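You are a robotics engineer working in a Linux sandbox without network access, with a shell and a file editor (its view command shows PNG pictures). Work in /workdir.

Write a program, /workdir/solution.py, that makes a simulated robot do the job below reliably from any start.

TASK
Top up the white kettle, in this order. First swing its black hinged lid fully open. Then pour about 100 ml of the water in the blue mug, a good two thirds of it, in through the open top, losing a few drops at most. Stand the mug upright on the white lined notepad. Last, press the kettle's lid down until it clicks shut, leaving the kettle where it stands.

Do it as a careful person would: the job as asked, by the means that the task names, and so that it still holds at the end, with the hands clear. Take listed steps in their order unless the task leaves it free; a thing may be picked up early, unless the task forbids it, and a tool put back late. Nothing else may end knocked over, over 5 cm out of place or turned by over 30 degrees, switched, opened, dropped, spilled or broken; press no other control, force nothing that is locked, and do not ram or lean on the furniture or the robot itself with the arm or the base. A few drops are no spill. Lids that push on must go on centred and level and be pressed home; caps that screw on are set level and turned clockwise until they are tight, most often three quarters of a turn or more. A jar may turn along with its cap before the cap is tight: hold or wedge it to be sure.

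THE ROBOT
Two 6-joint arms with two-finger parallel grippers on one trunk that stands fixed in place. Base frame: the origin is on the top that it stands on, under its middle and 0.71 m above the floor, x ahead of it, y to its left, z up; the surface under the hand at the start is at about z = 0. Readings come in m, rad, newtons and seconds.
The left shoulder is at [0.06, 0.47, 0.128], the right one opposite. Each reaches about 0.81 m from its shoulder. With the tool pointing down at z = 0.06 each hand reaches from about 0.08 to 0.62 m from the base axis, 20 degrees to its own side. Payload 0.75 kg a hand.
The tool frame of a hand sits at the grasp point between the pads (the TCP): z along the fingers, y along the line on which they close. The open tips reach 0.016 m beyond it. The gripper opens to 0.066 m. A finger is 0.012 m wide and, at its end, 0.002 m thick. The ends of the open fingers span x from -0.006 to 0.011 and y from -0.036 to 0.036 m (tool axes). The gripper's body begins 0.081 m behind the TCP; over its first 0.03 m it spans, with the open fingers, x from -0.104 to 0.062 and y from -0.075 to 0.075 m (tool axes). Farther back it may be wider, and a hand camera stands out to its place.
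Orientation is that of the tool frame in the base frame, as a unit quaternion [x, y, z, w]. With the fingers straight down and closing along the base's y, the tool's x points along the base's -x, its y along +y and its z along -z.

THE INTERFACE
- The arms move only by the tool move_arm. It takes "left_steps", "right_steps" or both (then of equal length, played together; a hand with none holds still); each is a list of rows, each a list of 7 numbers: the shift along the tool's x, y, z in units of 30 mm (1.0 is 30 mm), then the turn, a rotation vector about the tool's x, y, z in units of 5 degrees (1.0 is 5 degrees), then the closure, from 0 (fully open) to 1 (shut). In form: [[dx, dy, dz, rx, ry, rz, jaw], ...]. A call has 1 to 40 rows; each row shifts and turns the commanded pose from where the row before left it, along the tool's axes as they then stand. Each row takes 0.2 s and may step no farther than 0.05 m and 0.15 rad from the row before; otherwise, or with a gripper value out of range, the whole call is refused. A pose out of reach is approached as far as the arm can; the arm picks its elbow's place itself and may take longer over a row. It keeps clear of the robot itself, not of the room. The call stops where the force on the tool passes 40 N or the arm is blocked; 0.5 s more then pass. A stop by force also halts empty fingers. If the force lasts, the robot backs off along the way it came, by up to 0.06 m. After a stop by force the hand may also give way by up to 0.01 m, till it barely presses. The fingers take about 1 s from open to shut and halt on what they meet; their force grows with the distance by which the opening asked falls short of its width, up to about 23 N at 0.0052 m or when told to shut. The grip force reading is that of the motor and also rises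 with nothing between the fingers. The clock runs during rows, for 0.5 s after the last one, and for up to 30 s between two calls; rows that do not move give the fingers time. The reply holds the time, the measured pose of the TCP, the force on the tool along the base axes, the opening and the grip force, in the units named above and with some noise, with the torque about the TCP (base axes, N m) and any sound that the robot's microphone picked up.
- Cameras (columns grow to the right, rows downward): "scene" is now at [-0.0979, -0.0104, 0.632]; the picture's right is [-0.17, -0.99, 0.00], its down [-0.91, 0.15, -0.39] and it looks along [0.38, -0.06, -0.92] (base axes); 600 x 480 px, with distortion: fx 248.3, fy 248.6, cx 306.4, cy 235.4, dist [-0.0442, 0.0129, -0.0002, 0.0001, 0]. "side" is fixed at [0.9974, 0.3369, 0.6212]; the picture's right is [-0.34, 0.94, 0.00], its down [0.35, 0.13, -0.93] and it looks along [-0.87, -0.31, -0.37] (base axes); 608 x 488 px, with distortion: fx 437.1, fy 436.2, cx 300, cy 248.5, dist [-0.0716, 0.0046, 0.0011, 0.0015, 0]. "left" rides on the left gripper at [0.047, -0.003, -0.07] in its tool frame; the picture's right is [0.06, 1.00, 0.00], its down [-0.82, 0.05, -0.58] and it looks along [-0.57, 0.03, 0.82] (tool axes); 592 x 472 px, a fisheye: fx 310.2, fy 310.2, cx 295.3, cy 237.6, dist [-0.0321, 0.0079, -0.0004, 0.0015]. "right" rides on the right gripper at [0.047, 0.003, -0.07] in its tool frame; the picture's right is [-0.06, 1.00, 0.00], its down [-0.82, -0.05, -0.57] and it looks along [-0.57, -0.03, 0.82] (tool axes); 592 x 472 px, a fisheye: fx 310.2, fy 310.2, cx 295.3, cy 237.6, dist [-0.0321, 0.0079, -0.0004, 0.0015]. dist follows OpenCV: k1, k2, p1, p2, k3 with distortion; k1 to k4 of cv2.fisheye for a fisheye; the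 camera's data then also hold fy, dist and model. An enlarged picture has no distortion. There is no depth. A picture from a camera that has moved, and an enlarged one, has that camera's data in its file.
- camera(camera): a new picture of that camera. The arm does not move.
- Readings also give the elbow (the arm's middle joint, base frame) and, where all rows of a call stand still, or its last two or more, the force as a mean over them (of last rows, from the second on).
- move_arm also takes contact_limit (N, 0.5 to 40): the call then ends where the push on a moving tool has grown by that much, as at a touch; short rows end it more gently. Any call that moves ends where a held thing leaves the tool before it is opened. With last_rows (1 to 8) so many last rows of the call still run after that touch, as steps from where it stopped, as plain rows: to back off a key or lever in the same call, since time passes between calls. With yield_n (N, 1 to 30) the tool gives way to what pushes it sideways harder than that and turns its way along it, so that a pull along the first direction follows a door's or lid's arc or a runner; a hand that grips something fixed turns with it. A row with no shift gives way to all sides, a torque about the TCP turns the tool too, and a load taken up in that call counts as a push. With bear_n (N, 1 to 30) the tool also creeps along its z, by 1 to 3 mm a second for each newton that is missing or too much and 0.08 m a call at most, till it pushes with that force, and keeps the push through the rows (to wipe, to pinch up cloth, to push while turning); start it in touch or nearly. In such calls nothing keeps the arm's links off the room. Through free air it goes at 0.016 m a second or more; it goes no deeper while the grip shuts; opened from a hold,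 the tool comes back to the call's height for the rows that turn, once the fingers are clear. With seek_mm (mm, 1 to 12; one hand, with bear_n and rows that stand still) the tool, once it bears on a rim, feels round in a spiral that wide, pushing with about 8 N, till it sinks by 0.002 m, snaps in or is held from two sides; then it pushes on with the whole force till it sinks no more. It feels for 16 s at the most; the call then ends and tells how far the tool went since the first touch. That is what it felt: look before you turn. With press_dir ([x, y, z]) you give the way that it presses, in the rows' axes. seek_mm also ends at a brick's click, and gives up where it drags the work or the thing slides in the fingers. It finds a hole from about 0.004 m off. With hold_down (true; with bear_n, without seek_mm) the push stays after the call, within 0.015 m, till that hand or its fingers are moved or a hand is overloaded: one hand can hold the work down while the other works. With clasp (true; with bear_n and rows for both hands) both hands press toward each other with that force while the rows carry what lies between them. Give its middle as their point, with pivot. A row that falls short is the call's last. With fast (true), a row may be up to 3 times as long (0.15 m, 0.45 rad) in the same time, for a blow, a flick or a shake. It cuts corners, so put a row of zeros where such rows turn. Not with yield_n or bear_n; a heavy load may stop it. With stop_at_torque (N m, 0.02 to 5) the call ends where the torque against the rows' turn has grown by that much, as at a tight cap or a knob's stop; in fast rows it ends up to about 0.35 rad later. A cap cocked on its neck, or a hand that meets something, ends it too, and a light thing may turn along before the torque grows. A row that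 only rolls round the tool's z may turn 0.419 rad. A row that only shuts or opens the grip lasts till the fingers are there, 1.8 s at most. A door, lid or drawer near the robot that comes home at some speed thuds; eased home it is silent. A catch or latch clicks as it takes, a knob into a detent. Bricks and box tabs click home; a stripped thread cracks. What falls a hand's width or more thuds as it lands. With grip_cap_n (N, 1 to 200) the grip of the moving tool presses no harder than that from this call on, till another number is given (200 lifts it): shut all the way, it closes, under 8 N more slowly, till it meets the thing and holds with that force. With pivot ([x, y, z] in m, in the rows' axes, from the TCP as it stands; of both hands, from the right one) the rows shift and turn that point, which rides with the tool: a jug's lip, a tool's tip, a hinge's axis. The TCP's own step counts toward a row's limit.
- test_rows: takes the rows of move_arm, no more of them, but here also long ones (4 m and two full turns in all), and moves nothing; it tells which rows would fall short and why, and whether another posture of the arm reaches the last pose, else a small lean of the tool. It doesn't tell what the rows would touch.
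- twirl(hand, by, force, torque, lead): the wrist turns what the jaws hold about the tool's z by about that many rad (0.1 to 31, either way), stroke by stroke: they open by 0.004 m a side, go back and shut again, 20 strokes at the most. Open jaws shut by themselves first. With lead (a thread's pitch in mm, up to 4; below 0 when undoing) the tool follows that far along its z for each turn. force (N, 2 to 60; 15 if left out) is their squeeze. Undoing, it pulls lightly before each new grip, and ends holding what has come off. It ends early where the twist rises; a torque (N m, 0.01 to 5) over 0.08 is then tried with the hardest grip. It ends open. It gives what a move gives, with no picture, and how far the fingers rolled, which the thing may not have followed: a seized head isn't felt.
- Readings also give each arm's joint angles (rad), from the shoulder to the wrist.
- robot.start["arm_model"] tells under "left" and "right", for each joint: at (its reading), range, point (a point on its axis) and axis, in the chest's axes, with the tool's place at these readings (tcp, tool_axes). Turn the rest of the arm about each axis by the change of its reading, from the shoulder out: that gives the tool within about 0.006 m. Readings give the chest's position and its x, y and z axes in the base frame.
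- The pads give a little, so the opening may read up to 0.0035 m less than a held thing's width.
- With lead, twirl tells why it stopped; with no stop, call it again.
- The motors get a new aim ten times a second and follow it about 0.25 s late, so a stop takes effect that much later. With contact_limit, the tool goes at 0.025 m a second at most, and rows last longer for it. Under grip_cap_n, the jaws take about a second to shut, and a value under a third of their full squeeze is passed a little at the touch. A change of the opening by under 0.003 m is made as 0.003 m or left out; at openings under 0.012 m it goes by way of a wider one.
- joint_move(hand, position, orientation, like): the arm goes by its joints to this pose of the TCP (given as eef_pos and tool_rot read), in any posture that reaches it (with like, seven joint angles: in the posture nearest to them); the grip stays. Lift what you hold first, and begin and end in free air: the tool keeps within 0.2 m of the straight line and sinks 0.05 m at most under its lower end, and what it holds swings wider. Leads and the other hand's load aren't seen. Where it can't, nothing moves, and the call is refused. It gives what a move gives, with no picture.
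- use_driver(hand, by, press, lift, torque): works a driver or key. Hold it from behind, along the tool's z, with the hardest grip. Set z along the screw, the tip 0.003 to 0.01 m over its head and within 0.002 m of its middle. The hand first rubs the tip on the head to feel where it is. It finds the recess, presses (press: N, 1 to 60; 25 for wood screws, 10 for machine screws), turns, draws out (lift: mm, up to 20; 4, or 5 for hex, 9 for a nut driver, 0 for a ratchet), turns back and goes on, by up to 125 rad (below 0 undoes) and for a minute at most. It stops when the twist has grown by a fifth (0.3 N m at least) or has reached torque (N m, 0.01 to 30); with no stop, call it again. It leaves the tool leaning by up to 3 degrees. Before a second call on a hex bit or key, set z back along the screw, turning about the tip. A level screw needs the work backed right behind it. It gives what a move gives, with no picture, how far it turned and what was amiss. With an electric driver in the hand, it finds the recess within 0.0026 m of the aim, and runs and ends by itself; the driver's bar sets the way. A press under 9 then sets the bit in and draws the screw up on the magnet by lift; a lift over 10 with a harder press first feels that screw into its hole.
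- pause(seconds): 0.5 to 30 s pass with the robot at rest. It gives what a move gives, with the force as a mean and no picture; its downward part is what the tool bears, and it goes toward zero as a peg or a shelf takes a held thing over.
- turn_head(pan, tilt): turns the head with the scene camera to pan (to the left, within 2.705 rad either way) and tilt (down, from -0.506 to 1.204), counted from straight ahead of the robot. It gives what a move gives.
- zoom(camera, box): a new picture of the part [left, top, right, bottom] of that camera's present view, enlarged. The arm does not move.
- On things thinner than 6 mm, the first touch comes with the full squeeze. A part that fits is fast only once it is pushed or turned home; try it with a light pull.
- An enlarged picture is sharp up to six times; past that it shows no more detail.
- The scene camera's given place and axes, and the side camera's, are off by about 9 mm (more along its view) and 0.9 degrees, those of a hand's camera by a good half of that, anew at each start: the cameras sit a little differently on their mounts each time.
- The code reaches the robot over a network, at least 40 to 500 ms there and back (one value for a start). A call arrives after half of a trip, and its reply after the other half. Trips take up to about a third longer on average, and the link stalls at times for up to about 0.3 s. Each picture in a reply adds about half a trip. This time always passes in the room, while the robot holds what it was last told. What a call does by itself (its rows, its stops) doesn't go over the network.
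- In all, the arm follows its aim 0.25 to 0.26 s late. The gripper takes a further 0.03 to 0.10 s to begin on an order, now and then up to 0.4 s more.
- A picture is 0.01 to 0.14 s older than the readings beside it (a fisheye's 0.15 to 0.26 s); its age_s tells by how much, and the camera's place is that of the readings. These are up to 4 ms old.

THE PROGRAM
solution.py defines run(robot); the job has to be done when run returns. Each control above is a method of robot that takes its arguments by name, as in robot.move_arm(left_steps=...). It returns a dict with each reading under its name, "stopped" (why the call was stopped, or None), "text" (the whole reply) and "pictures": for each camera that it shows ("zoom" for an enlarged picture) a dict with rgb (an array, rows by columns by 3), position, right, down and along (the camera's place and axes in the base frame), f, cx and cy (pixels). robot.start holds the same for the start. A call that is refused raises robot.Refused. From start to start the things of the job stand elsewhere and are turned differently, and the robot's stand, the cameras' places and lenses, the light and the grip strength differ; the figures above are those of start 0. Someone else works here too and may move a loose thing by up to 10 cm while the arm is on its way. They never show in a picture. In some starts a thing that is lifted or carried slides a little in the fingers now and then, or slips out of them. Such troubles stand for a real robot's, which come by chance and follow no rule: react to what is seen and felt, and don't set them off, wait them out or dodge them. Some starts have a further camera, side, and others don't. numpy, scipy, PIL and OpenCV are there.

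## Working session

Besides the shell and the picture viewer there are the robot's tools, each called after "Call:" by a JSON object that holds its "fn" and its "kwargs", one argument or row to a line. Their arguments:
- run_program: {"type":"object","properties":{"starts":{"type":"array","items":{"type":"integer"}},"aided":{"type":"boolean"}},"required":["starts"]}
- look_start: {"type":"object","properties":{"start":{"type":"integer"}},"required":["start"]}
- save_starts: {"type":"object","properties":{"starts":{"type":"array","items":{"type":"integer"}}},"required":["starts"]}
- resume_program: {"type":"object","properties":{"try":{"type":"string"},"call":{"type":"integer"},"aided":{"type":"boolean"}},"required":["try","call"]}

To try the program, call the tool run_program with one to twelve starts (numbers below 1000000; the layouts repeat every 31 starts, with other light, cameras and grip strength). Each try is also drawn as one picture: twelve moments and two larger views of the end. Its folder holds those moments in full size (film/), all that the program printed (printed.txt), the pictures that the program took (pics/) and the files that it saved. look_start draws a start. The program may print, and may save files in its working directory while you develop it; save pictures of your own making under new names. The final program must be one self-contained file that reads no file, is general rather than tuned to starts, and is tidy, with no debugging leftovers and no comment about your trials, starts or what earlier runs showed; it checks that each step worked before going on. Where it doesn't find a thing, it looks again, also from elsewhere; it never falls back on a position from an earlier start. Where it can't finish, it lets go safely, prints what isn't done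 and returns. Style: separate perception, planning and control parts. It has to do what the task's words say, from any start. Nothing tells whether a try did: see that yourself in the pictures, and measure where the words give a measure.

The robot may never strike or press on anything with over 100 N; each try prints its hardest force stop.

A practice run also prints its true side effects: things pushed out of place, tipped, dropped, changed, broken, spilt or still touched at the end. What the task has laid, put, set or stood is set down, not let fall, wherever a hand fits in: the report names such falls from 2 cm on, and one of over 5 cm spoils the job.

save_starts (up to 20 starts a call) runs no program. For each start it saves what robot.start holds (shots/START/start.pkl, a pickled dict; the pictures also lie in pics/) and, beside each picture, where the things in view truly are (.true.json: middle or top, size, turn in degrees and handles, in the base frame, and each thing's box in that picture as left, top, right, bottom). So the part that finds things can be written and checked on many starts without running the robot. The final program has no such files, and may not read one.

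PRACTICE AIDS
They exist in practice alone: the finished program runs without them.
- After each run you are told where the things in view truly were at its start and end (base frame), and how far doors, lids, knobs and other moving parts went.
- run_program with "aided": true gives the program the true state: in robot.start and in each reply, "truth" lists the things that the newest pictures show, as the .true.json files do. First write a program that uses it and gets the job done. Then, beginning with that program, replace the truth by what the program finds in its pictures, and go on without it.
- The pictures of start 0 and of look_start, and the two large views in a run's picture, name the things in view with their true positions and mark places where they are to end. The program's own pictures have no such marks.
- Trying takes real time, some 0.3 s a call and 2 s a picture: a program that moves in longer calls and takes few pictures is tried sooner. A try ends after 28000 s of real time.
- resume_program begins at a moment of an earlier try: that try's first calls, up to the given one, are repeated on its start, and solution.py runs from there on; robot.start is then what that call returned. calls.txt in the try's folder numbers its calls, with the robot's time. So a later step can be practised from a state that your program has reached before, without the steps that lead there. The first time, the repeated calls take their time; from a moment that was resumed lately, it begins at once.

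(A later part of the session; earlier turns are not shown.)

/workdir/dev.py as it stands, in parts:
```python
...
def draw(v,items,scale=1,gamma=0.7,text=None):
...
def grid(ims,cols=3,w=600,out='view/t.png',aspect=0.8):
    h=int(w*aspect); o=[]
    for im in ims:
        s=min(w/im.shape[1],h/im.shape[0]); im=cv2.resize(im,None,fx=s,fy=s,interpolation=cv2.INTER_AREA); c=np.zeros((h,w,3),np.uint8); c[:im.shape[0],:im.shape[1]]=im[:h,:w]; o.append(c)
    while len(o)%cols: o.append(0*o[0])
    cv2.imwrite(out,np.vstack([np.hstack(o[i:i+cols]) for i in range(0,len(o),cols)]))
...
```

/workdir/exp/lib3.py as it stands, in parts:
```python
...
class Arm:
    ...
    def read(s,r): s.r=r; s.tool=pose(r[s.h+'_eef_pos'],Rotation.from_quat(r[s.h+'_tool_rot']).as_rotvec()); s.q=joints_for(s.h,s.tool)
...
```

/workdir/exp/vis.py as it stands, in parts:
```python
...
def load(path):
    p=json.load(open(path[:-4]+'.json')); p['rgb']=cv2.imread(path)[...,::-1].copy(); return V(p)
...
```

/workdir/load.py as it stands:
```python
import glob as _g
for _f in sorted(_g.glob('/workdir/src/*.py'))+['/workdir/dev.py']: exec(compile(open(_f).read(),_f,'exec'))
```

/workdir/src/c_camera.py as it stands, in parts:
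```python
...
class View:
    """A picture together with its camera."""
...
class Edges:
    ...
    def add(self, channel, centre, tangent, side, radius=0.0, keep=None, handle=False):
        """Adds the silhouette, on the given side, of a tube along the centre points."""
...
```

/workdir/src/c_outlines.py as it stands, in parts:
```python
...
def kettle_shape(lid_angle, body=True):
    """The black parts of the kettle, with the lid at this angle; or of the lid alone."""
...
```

View /workdir/view/t.png

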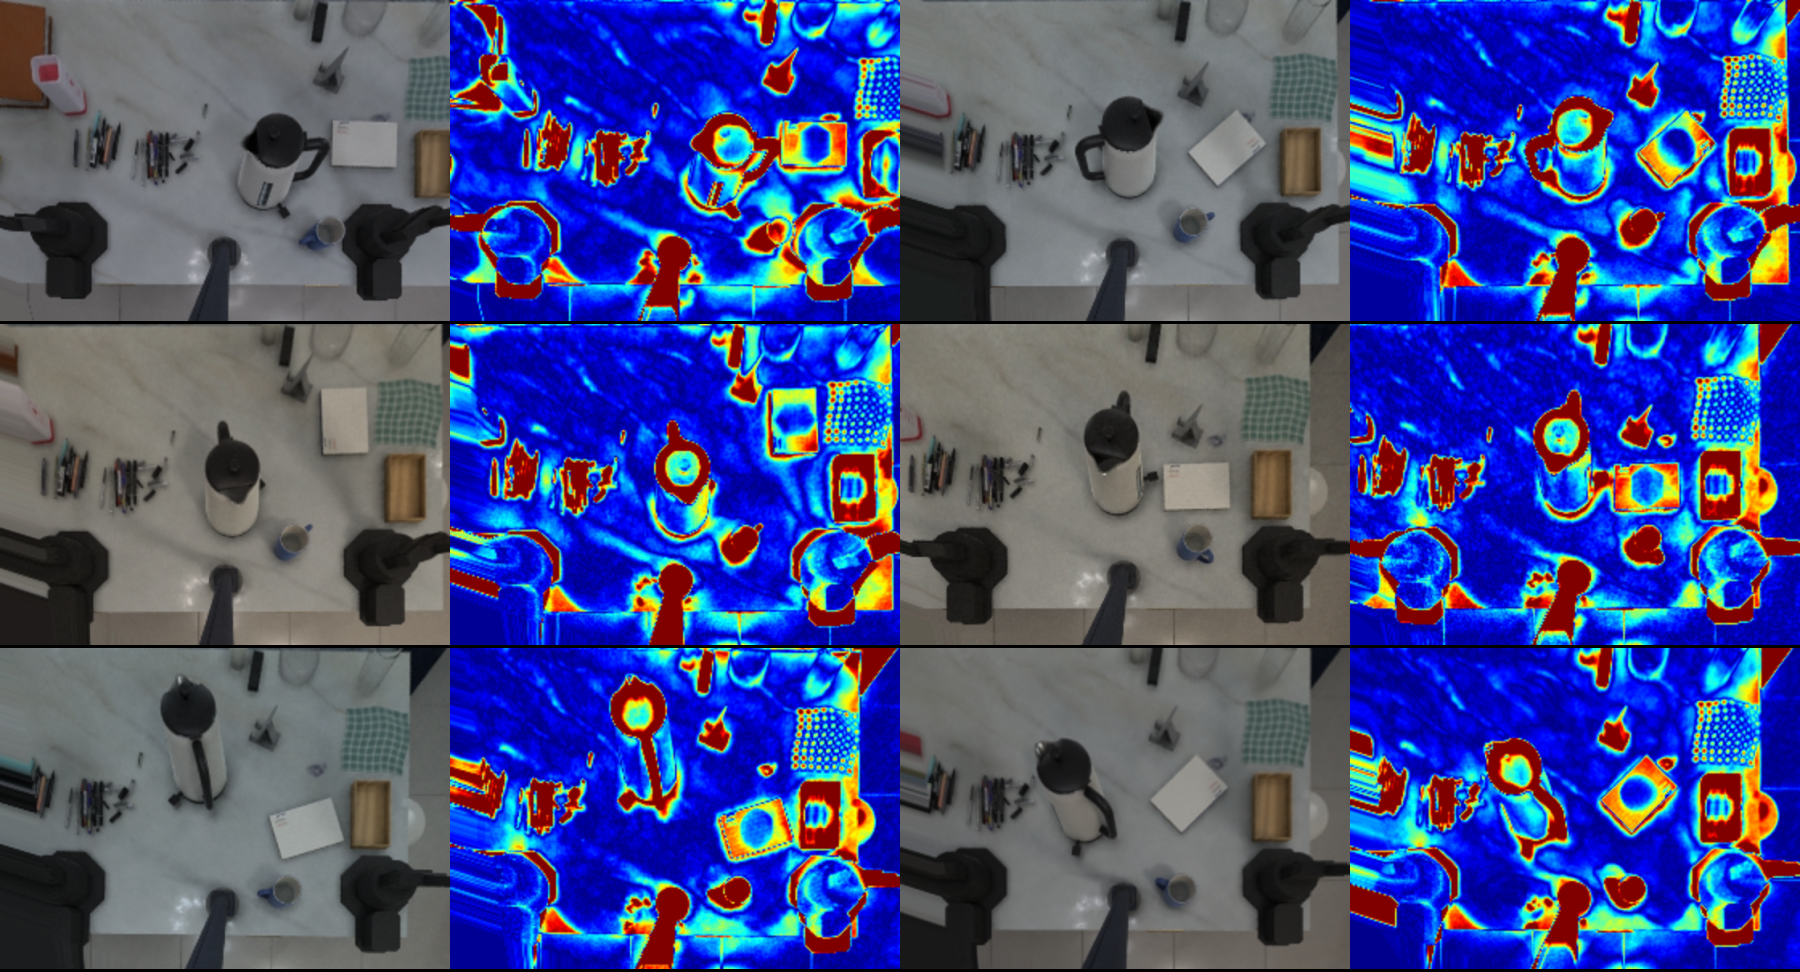

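```bash
cd /workdir && for d in runs/017* runs/019* runs/020*; do echo -n "$d: "; grep -o "grip r.*\|== take_mug" $d/log.txt | sed 's/grip r[0-9.]* z//; s/ lean/\//; s/== take_mug/|/' | tr '\n' ' '; echo; done; grep -n "NO" runs/020_start17/log.txt | head -5 | cut -c1-160;  grep -n "NO" runs/020_start12/log.txt | head -5 | cut -c1-160; grep -c "NO" runs/019*/log.txt runs/020*/log.txt | tr '\n' ' '
```

```text
runs/017_start1: | 76.6/0.8 76.8/0.7 76.9/0.9 | 78.5/0.4 78.6/0.6 78.5/0.7 78.4/0.7 78.3/0.7 83.7/0.9 83.7/1.0 | 78.6/0.7 78.8/0.5 78.7/0.5 
runs/017_start15: | 77.1/0.6 77.3/0.9 77.2/1.1 81.1/1.3 80.9/1.3 83.8/1.5 84.4/1.6 | 77.4/0.2 77.6/0.8 77.6/1.1 
runs/017_start18: | 77.5/0.8 77.9/0.6 77.9/0.9 77.4/1.0 77.3/1.0 77.6/1.1 77.7/1.2 
runs/017_start21: | 77.2/1.5 77.9/0.9 78.1/0.8 79.1/0.3 78.2/0.7 79.0/0.3 79.4/0.0 | 80.1/0.4 
runs/017_start6: | 77.5/0.3 77.9/0.8 77.8/1.0 77.6/1.2 77.6/1.1 77.6/1.2 77.8/1.2 
runs/017_start9: | 76.7/0.0 76.7/0.0 76.7/0.0 76.7/0.9 
runs/019_start10: | 77.0/0.2 77.3/0.1 77.3/0.0 77.1/0.0 76.5/0.1 77.0/0.1 
runs/019_start2: | 78.7/0.7 103.4/1.8 103.6/2.4 | 75.4/0.3 76.0/0.9 75.9/1.1 81.1/1.5 81.0/1.6 81.2/1.4 85.4/1.5 | 77.7/0.3 77.7/0.3 77.6/0.4 
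runs/019_start4: | 76.9/0.4 77.1/0.5 77.2/0.5 76.8/0.5 76.6/0.5 77.1/0.5 77.3/0.5 
runs/019_start5: | 77.9/0.4 77.9/0.3 78.0/0.3 77.9/0.3 77.8/0.4 81.7/0.8 81.8/0.9 
runs/019_start7: | 77.9/0.2 78.6/1.0 78.5/1.3 78.0/1.3 78.0/1.3 78.3/1.5 78.3/1.6 
runs/019_start9: | 76.4/0.8 76.7/1.1 76.7/1.3 | 77.1/0.7 77.5/0.8 77.4/1.0 76.6/1.0 76.4/1.0 77.1/1.0 77.3/1.1 | 78.2/0.4 78.6/0.6 78.6/0.6 
runs/020_start10: | 78.5/0.4 78.8/0.3 78.8/0.3 78.8/0.2 78.1/0.3 78.5/0.1 78.4/0.1 
runs/020_start11: | 77.3/0.5 80.5/1.4 80.5/1.7 80.2/1.8 83.2/1.9 84.1/2.1 84.2/2.2 
runs/020_start12: | 78.5/0.3 78.7/0.5 78.7/0.5 80.5/1.7 80.5/1.9 85.0/2.6 85.3/2.7 
runs/020_start13: | 77.9/0.3 78.3/0.7 78.1/1.1 82.9/2.1 82.4/2.1 83.4/2.2 88.2/2.0 
runs/020_start14: | 77.1/0.4 
runs/020_start16: | 77.8/1.0 78.2/1.4 78.3/1.6 | 78.7/0.3 79.1/0.3 79.1/0.2 78.8/0.3 78.6/0.4 79.4/0.6 79.1/0.4 | 77.3/0.3 77.8/1.1 77.7/1.5 
runs/020_start17: | 78.1/0.2 78.6/0.8 78.4/1.1 78.4/1.3 78.3/1.5 78.1/1.7 77.8/1.8 77.8/1.9 77.6/1.9 
runs/020_start19: | 76.8/0.6 76.9/0.5 77.2/0.6 | 75.6/0.6 76.0/0.6 76.0/0.6 79.8/0.1 84.8/1.1 89.8/1.5 94.3/1.4 | 77.0/0.8 77.2/1.1 77.3/1.4 
runs/020_start20: | 77.3/0.9 
runs/020_start21: | 76.7/0.5 77.0/0.4 76.9/0.4 | 77.1/0.2 | 76.6/0.4 76.8/0.9 76.7/1.1 76.5/1.2 77.4/2.7 77.6/2.7 78.2/2.8 | 78.5/0.6 78.8/0.8 78.7/1.0 
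52:  48 t111 scene kettle NO 0.78 n21 hNone err [ 2.7 -3.8  0. ] tilt 0.0/0 yaw 0.8 lid 82.0 at [0.207, 0.115] 10.0
53:  48 t111 scene kettle NO 0.89 n25 hNone err [ 2.7 -3.8  0. ] tilt 0.0/0 yaw 0.8 lid 82.0 at [0.207, 0.115] 10.0
54:  49 t111 right kettle NO 0.79 n15 hNone err [ 2.7 -3.8  0. ] tilt 0.0/0 yaw 0.8 lid 82.0 at [0.207, 0.115] 10.0
55:  49 t111 right kettle NO 0.90 n18 hNone err [ 2.7 -3.8  0. ] tilt 0.0/0 yaw 0.8 lid 82.0 at [0.207, 0.115] 10.0
58:  50 t111 scene kettle NO 0.78 n21 hNone err [ 2.7 -3.8  0. ] tilt 0.0/0 yaw 0.8 lid 82.0 at [0.207, 0.115] 10.0
52:  47 t108 scene kettle NO 0.75 n27 hNone err [-3.5 -2.8  0. ] tilt 0.0/0 yaw 0.6 lid 82.0 at [0.25, -0.013] 11.0
68:  59 t133 scene pad NO 0.00 n0 hNone err [-0.7  0.9  0. ] tilt 0.0/0
69:  59 t133 scene pad NO 0.27 n3 hNone err [-0.7  0.9  0. ] tilt 0.0/0
73:  61 t133 scene pad NO 0.11 n1 hNone err [-0.5  0.9  0. ] tilt 0.0/0
runs/019_start10/log.txt:0 runs/019_start2/log.txt:0 runs/019_start4/log.txt:0 runs/019_start5/log.txt:0 runs/019_start7/log.txt:4 runs/019_start9/log.txt:0 runs/020_start10/log.txt:0 runs/020_start11/log.txt:0 runs/020_start12/log.txt:4 runs/020_start13/log.txt:0 runs/020_start14/log.txt:5 runs/020_start16/log.txt:1 runs/020_start17/log.txt:29 runs/020_start19/log.txt:2 runs/020_start20/log.txt:5 runs/020_start21/log.txt:2 
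```

```bash
cd /workdir && python - <<'E'
exec(open('load.py').read())
ims=[]
for r,ns in (('020_start17',(48,49)),('020_start12',(47,48,59)),('019_start7',None)):
    seen=set()
    for e in pickle.load(open(f'runs/{r}/log.pkl','rb')):
        if (e['n'] in ns if ns else not e['ok']) and e['n'] not in seen:
            seen.add(e['n']); v=View(e['pic']); v.pose=e['pose']; v.hidden=np.unpackbits(e['hidden'])[:v.hidden.size].reshape(v.hidden.shape).astype(np.float32)
            sh={'mug':mug_shape,'pad':pad_shape,'kettle':kettle_shape(e['lid'])}[e['name']]
            ims.append(draw(v,[(sh,e['place'])],scale=2,text=f"{r} {e['n']} {e['name']} {e['ok']}"))
grid(ims[:6],3,600)
E
grep "NO" -A2 runs/019_start7/log.txt | cut -c1-150; grep -v " ok " /tmp/r0.txt | tail -3; wc -l /tmp/r0.txt
```

```text
  28 t71 right kettle NO 0.69 n91 h0.26 err [ 1.4 -7.1  0. ] tilt 0.0/0 yaw -0.2 lid 82.0 at [0.285, 0.027] 72.0
  28 t71 right kettle NO 0.68 n90 h0.32 err [ 1.4 -7.1  0. ] tilt 0.0/0 yaw -0.2 lid 82.0 at [0.285, 0.027] 72.0
  29 t71 scene kettle ok 0.90 n122 h0.97 err [ 1.8 -6.3  0. ] tilt 0.0/0 yaw -0.5 lid 82.0 at [0.285, 0.027] 72.0
    30 mv r 0.03  [ 1.2  0.4 -2.6 -0.4  0.1  0.3]
--
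  72 t160 right pad NO 0.96 n24 hNone err [10.3  0.  -0. ] tilt 0.0/0
  72 t160 right pad NO 0.76 n19 hNone err [10.3  0.  -0. ] tilt 0.0/0
  73 t160 scene pad ok 1.00 n63 hNone err [10.6 -0.6  0. ] tilt 0.0/0
== shut_lid @73   cpu 31
108 L26 K [-0.01 -0.05] FAIL stand_mug: the left arm has no free route picks 2 t124 free 0.02 vias 3 cpu 11  lidl(225,40,40) pourl3.0
116 L5 K [ 0.1  -0.01] FAIL pour_water: neither arm reaches there with the mug picks 0 t17 free 0.30 vias 0 cpu 1  lidl(195,-40,-10)
147 L9 K [ 0.05 -0.06] FAIL pour_water: neither arm reaches there with the mug picks 0 t24 free 0.30 vias 0 cpu 1  lidr(150,-50,-30)
150 /tmp/r0.txt
```

View /workdir/view/t.png

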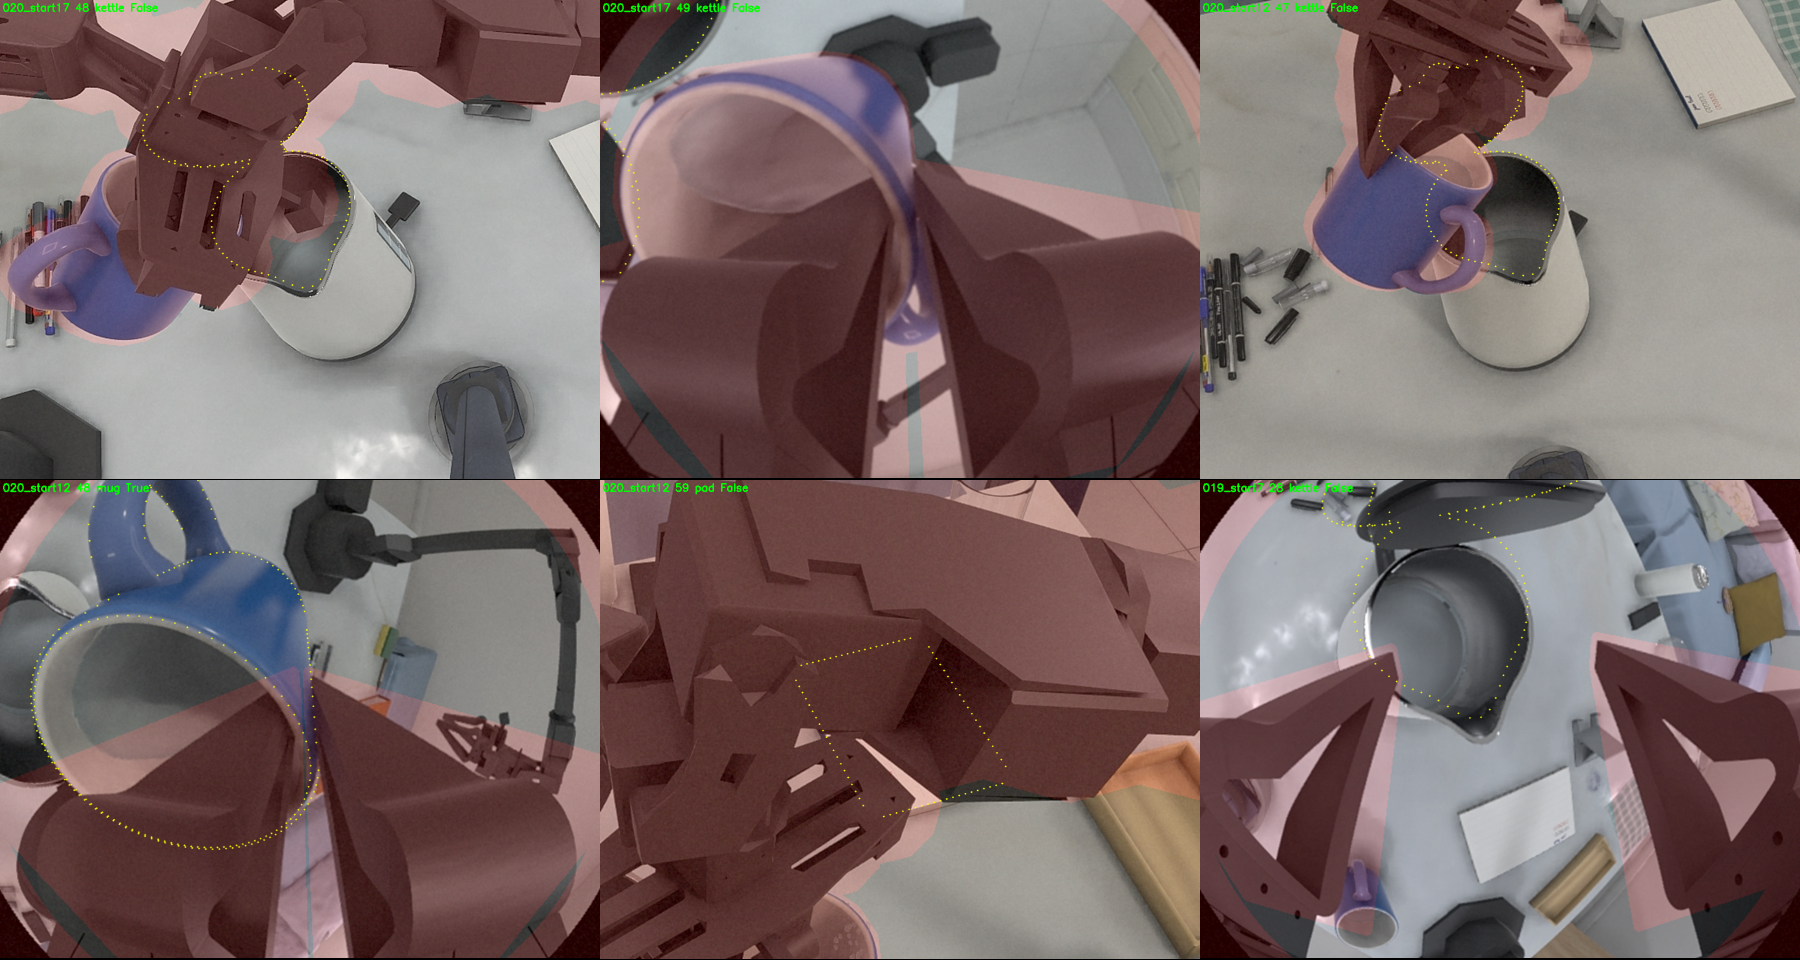

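```bash
cd /workdir; wc -l src/*.py; cat build.sh; cat src/e_room.py src/f_plans.py
```

```text
  111 src/a_geometry.py
   47 src/b_kinematics.py
  102 src/b_solids.py
  235 src/c_camera.py
  140 src/c_outlines.py
  196 src/d_survey.py
   71 src/d_water.py
   96 src/e_room.py
  164 src/f_plans.py
  154 src/g_control.py
  462 src/h_job.py
 1778 total
#!/bin/bash
cd /workdir; cat src/*.py "$@" > solution.py; python -m py_compile solution.py && wc -l solution.py
# =====================================================================================
# Planning: the room's obstacles, and routes between them
# =====================================================================================

CLUTTER_TOP = 0.075  # small things on the table are lower than this
JOINT_WEIGHTS = np.array([1, 1, 1, 0.4, 0.4, 0.3])  # how much each joint's turn adds to a route's length


class Room:
    """What an arm has to keep clear of. A thing that is None is left out."""

    def __init__(self, kettle=None, lid=None, mug=None, other=None, floor=CLUTTER_TOP):
        self.kettle, self.lid, self.mug, self.other, self.floor = kettle, lid, mug, other, floor

    def but(self, **changes):
        return Room(**{**vars(self), **changes})

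    def gaps(self, p):
        """The signed distances of points from the nearest obstacle."""
        found = [from_robot(p), corner(0.68 - p[..., 0], p[..., 2] - 0.24)]
        if self.floor is not None:
            found.append(p[..., 2] - self.floor)
        if self.kettle is not None:
            local = carry(inverse(self.kettle), p)
            found += [from_kettle_body(local), from_kettle_handle(local), from_kettle_switch(local)]
            if self.lid is not None:
                found.append(from_lid(carry(inverse(lid_at(self.lid)), local)))
        if self.mug is not None:
            found.append(from_mug(carry(inverse(self.mug), p)))
        if self.other is not None:
            found += [from_rod(p, a, b) - radius for a, b, radius in self.other]
        return np.min(found, 0)

    def clearance(self, spheres):
        return (self.gaps(spheres[..., :3]) - spheres[..., 3]).min(-1)


def rods_of(shoulder, joints):
    """A coarse hull of an arm at rest."""
    upper, fore, tool = links(shoulder, joints)
    return [(fore[:3, 3], carry(tool, -HAND * Z), 0.05), (carry(tool, -0.14 * Z), carry(tool, -0.08 * Z), 0.125)]


def postures_round(shoulder, start, goal, count):
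    """Random postures at all distances from the straight way between two."""
    rng = np.random.default_rng(count)
    tools = tool_at(shoulder, start + rng.uniform(-0.2, 1.2, (count, 1)).clip(0, 1) * (goal - start))
    steps = rng.uniform(0.1, 1, (count, 1)) * rng.normal(size=(count, 6)) * [0.2, 0.2, 0.12, 0.3, 0.3, 0.5]
    return joints_for(shoulder, pose(tools[:, :3, 3] + steps[:, :3], steps[:, 3:]) @ pose(-tools[:, :3, 3]) @ tools)


def shortest_route(lengths, legs):
    """The nodes from the first to the second along these legs, or none at all."""
    graph = csr_matrix((lengths[tuple(legs.T)] + 0.05, tuple(legs.T)), shape=lengths.shape)
    onward = dijkstra(graph, directed=False, indices=1, return_predecessors=True)[1]
    route = [0]
    while onward[route[-1]] >= 0:
        route.append(onward[route[-1]])
    return np.array(route if route[-1] == 1 else [], int)


def plan_route(shoulder, start, goal, room, tool_balls, max_tilt=np.pi):
    """Joint waypoints from start to goal that keep well clear of the room, or None.

    Near its ends a route may be as tight as they are. max_tilt bounds the tool's angle from plumb."""
    ends = np.array([start, goal])
    tight = room.clearance(arm_balls(shoulder, ends, tool_balls)) - 0.004
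    least_freedom = min(0.0, freedom(ends).min() - 0.02)
    max_tilt = max(max_tilt, np.pi - tilt_of(tool_at(shoulder, ends)).min() + 0.02)

    def passable(joints, margin):
        tool = tool_at(shoulder, joints)
        away = np.linalg.norm(tool[..., None, :3, 3] - tool_at(shoulder, ends)[:, :3, 3], axis=-1)
        clear = room.clearance(arm_balls(shoulder, joints, tool_balls)) >= np.minimum((tight + 0.2 * away).min(-1), margin)
        return clear & (freedom(joints) >= least_freedom) & (np.pi - tilt_of(tool) <= max_tilt)

    def free_legs(nodes, legs, steps, margin):
        batches = np.array_split(legs, 1 + len(legs) * steps // 2000)
        return np.concatenate([batch[passable(between(nodes[batch], steps), margin).all(-1)] for batch in batches])

    if passable(between(ends, 40), 0.035).all():
        return ends
    for count, margin in ((600, 0.035), (2000, 0.03), (3000, 0.02)):
        nodes = postures_round(shoulder, start, goal, count)
        nodes = np.r_[ends, nodes[passable(nodes, margin + 0.005)]]
        lengths = cdist(nodes * JOINT_WEIGHTS, nodes * JOINT_WEIGHTS)
        near = lengths.argsort(1).argsort(1) <= np.where(np.arange(len(nodes)) < 2, count // 5, 8)[:, None]
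        route = shortest_route(lengths, free_legs(nodes, np.argwhere(np.triu(near | near.T, 1)), 6, margin))
        if len(route):
            short_cuts = route[np.transpose(np.triu_indices(len(route), 1))]
            route = shortest_route(lengths, free_legs(nodes, short_cuts, 30, margin - 0.003))
        if len(route):
            return nodes[route]
    return None


# =====================================================================================
# Planning: where to look from, how to swing the lid, and how to hold, tip and stand the mug
# =====================================================================================

PLUMB = spin(Y, np.pi)  # turns a frame's z downward
AJAR = 0.04  # the fingers' gap on the way to a grip
KNOB_CONTACT = np.array([0.0045, 0, 0.009])  # where the pads meet the knob, in the tool's frame
STAND_OFF = 0.07
LIFT = 0.11
LOOK_AXIS = unit(np.array([0, -0.3, 1]))  # a hand camera's line of sight that passes over its fingers


def backed_off(tool, way=STAND_OFF):
    return tool @ pose(-np.asarray(way)[..., None] * Z)


def merit(value, least, ample):
    """1 for an ample margin, falling to 0 at the least one; under that, minus infinity."""
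    return np.where(value >= least, np.sqrt(np.clip((value - least) / (ample - least), 0, 1)), -np.inf)


def combinations(*choices):
    return np.array([grid.ravel() for grid in np.meshgrid(*choices, indexing="ij")])


def spots_round(centre, radius, step=0.015):
    line = np.arange(-(radius // step), radius // step + 1) * step
    offsets = combinations(line, line, [0]).T
    return centre + offsets[radius_of(offsets) <= radius]


def path_merit(shoulder, tools, room, fingers, finger_room=None):
    """Rates paths of tool poses (the last stacking axis) for the joints' freedom and the arm's clearance."""
    joints = joints_along(shoulder, tools)
    score = merit(freedom(joints).min(-1), 0.02, 0.3)
    able = np.isfinite(score)
    score[able] += merit(room.clearance(arm_balls(shoulder, joints[able], fingers[:0])).min(-1), 0.012, 0.03)
    score[able] += 0.3 * merit((finger_room or room).clearance(carry_balls(tools[able], fingers)).min(-1), 0.002, 0.012)
    return score


def vantage(shoulder, mount, target, posture, room, shun=()):
    """Joints near a posture from which the hand's camera has a good view of a point, or None.

    shun lists earlier vantages: a wrist bent otherwise tells more about the joints' offsets."""
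    rng = np.random.default_rng(len(shun))
    joints = posture + rng.normal(size=(60000, 6)) * [0.25, 0.35, 0.45, 0.6, 0.6, 1.3]
    joints = joints[freedom(joints) > 0.1]
    cameras = tool_at(shoulder, joints) @ mount
    local = carry(inverse(cameras), target)
    away = np.linalg.norm(local, axis=1)
    good = (away > 0.19) & (away < 0.3) & (unit(local) @ LOOK_AXIS > 0.96) & (cameras[:, 2, 3] - target[2] > 0.6 * away)
    joints = joints[good][room.clearance(arm_balls(shoulder, joints[good], finger_balls(OPEN))) > 0.05]
    if not len(joints):
        return None
    cost = np.linalg.norm((joints - posture) * [1, 1, 1, 0.7, 0.7, 0.3], axis=1)
    for other in shun:
        cost -= 1.5 * np.minimum(np.linalg.norm((joints - other)[:, 3:] * [1, 1, 0.5], axis=1), 1.0)
    return joints[np.argmin(cost)]


class Swing:
    """A way to hold the lid's knob: a bearing round it, and the tool's lean with the lid shut and open."""

    def __init__(self, turn, shut_lean, open_lean):
        self.turn, self.shut_lean, self.open_lean = turn, shut_lean, open_lean

    def tool(self, kettle, angle):
        lean = self.shut_lean + (self.open_lean - self.shut_lean) * angle / LID_OPEN
        return kettle @ lid_at(angle) @ pose(KNOB) @ spin(Z, self.turn) @ spin(Y, lean) @ PLUMB @ pose(-KNOB_CONTACT)


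def plan_swing(shoulder, room):
    """The score of one arm's best swing of the lid, and that swing."""
    leans = np.arange(-90, 91, 10) * DEG
    choices = combinations(all_round(24), leans, leans)
    turn, shut, opened = choices = choices[:, np.abs(choices[1] - choices[2]) < 51 * DEG]
    angles = np.array([0, 0, 0.25, 0.5, 0.75, 1, 1]) * LID_OPEN
    tools = backed_off(Swing(*choices[..., None]).tool(room.kettle, angles), np.array([1, 0, 0, 0, 0, 0, 1]) * STAND_OFF)
    score = path_merit(shoulder, tools, room.but(lid=angles), finger_balls(AJAR))
    score -= 0.3 * np.abs(opened - shut) + 0.4 * np.maximum(np.abs(opened), np.abs(shut)) ** 2 + 0.2 * np.abs(np.sin(turn))
    best = np.argmax(score)
    return score[best], Swing(*choices[:, best])


def rim_grip(side, flip):
    """The tool's pose, in the mug's frame, that pinches its wall from above at this bearing."""
    return spin(Z, side) @ pose([0.0365, 0, MUG_HEIGHT - 0.033]) @ spin(Z, flip * np.pi / 2) @ PLUMB @ pose([-0.005, 0, -0.016])


GRIPS = rim_grip(*combinations(np.arange(50, 311, 20) * DEG, [1, -1]))  # all clear of the handle


def held_balls(grip):
    return np.r_[finger_balls(0.004), carry_balls(inverse(grip), np.r_[MUG_BALLS, MUG_HANDLE_BALLS])]


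def standing_merit(shoulder, mugs, grips, room):
    """Rates grips for taking or leaving a mug that stands at a pose; both may be stacks."""
    tools = pose(np.array([0, 0.05, LIFT])[:, None] * Z) @ (mugs @ grips)[..., None, :, :]
    room = room.but(mug=None)
    score = path_merit(shoulder, tools, room, finger_balls(AJAR), room.but(floor=None))
    return score + merit(room.but(floor=None).clearance(carry_balls(mugs, np.r_[MUG_BALLS, MUG_HANDLE_BALLS])), -1, 0.03)


def free_stands(spots, room, margin):
    """The mug's poses on these spots, turned every way, that leave a margin round it."""
    mugs = pose(spots[:, None], all_round(18)[:, None] * Z).reshape(-1, 4, 4)
    return mugs[room.but(mug=None, floor=None).clearance(carry_balls(mugs, np.r_[MUG_BALLS, MUG_HANDLE_BALLS])) > margin]


class Pour:
    """A way to tip the mug: over which bearing of its rim, and toward which bearing of the kettle.

    The lip stays short of the mouth's middle, and aside from the standing lid."""

    def __init__(self, lip, way, short, aside):
        self.lip, self.way, self.short, self.aside = lip, way, np.asarray(short), np.asarray(aside)

    def mug(self, kettle, tilt):
        """The mug's pose at a tilt, with its wall just clear of the kettle's rim."""
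        height = np.minimum(0.018 / np.sin(tilt) + (0.058 - self.short) / np.tan(tilt), MUG_HEIGHT * np.cos(tilt) + 0.018)
        lip = (KETTLE_HEIGHT + height)[..., None] * Z - self.short[..., None] * heading(self.way) - self.aside[..., None] * X
        upright = pose([-MUG_RADIUS, 0, -MUG_HEIGHT]) @ spin(Z, -self.lip)
        return kettle @ pose(lip) @ spin(Z, self.way) @ spin(Y, tilt) @ upright


def plan_pour(shoulder, grip, room, first_tilt):
    """The score of the best pour with this grip, and that pour. The lip lies well away from the fingers."""
    ways = np.r_[np.arange(70, 111, 10), np.arange(250, 291, 10)] * DEG
    askew, way, short, aside = combinations(np.arange(-90, 91, 15) * DEG, ways, [0.012, 0, -0.01], [0.012, 0.02])
    choices = np.array([bearing(grip[:3, 3]) + np.pi + askew, way, short, aside])
    mugs = Pour(*choices[..., None]).mug(room.kettle, np.linspace(first_tilt, 78 * DEG, 4))
    room = room.but(mug=None)
    score = path_merit(shoulder, mugs @ grip, room, finger_balls(0.004))
    able = np.isfinite(score)
    score[able] += merit(room.clearance(carry_balls(mugs[able], MUG_BALLS)).min(-1), 0.008, 0.018)
    score[able] += 0.5 * merit(room.clearance(carry_balls(mugs[able], MUG_HANDLE_BALLS)).min(-1), 0.012, 0.03)
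    landing = (0.008 - short[:, None]) * heading(way) - aside[:, None] * X
    score += 0.5 * np.cos(askew) - 30 * radius_of(landing)
    best = np.argmax(score)
    return score[best], Pour(*choices[:, best])


def plan_entry(shoulder, tool, room, tool_balls):
    """Joints a little off a tight pose, with more room round them, from which it is reached in a line."""
    shifts = combinations(*[np.linspace(-0.045, 0.045, 7)] * 2, [0, 0.015, 0.03]).T
    joints = joints_along(shoulder, pose(np.linspace(0, 1, 5)[:, None] * shifts[:, None]) @ tool)
    clear = room.clearance(arm_balls(shoulder, joints, tool_balls))
    sound = (clear.min(1) > clear[:, 0] - 0.002) & (freedom(joints).min(1) >= np.minimum(freedom(joints[:, 0]), 0.08))
    return joints[np.argmax(np.where(sound, np.minimum(clear[:, -1], 0.04) - 0.15 * np.linalg.norm(shifts, axis=1), -1)), -1]


def plan_upright(shoulder, posture, grip, room):
    """Joints near a posture at which the held mug is upright in free air."""
    mug = tool_at(shoulder, posture) @ inverse(grip)
    line = np.linspace(-0.18, 0.18, 9)
    choices = combinations(line, line, [-0.06, -0.03, 0, 0.03], np.arange(-60, 61, 30) * DEG).T
    joints = joints_for(shoulder, pose(choices[:, :3]) @ standing(mug, mug[2, 3]) @ spin(Z, choices[:, 3]) @ grip)
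    score = merit(freedom(joints), 0.0, 0.1) - np.linalg.norm((joints - posture) * JOINT_WEIGHTS, axis=1)
    best = joints[np.argsort(-score)[:600]]
    return best[np.argmax(np.minimum(room.clearance(arm_balls(shoulder, best, held_balls(grip))), 0.025))]
```

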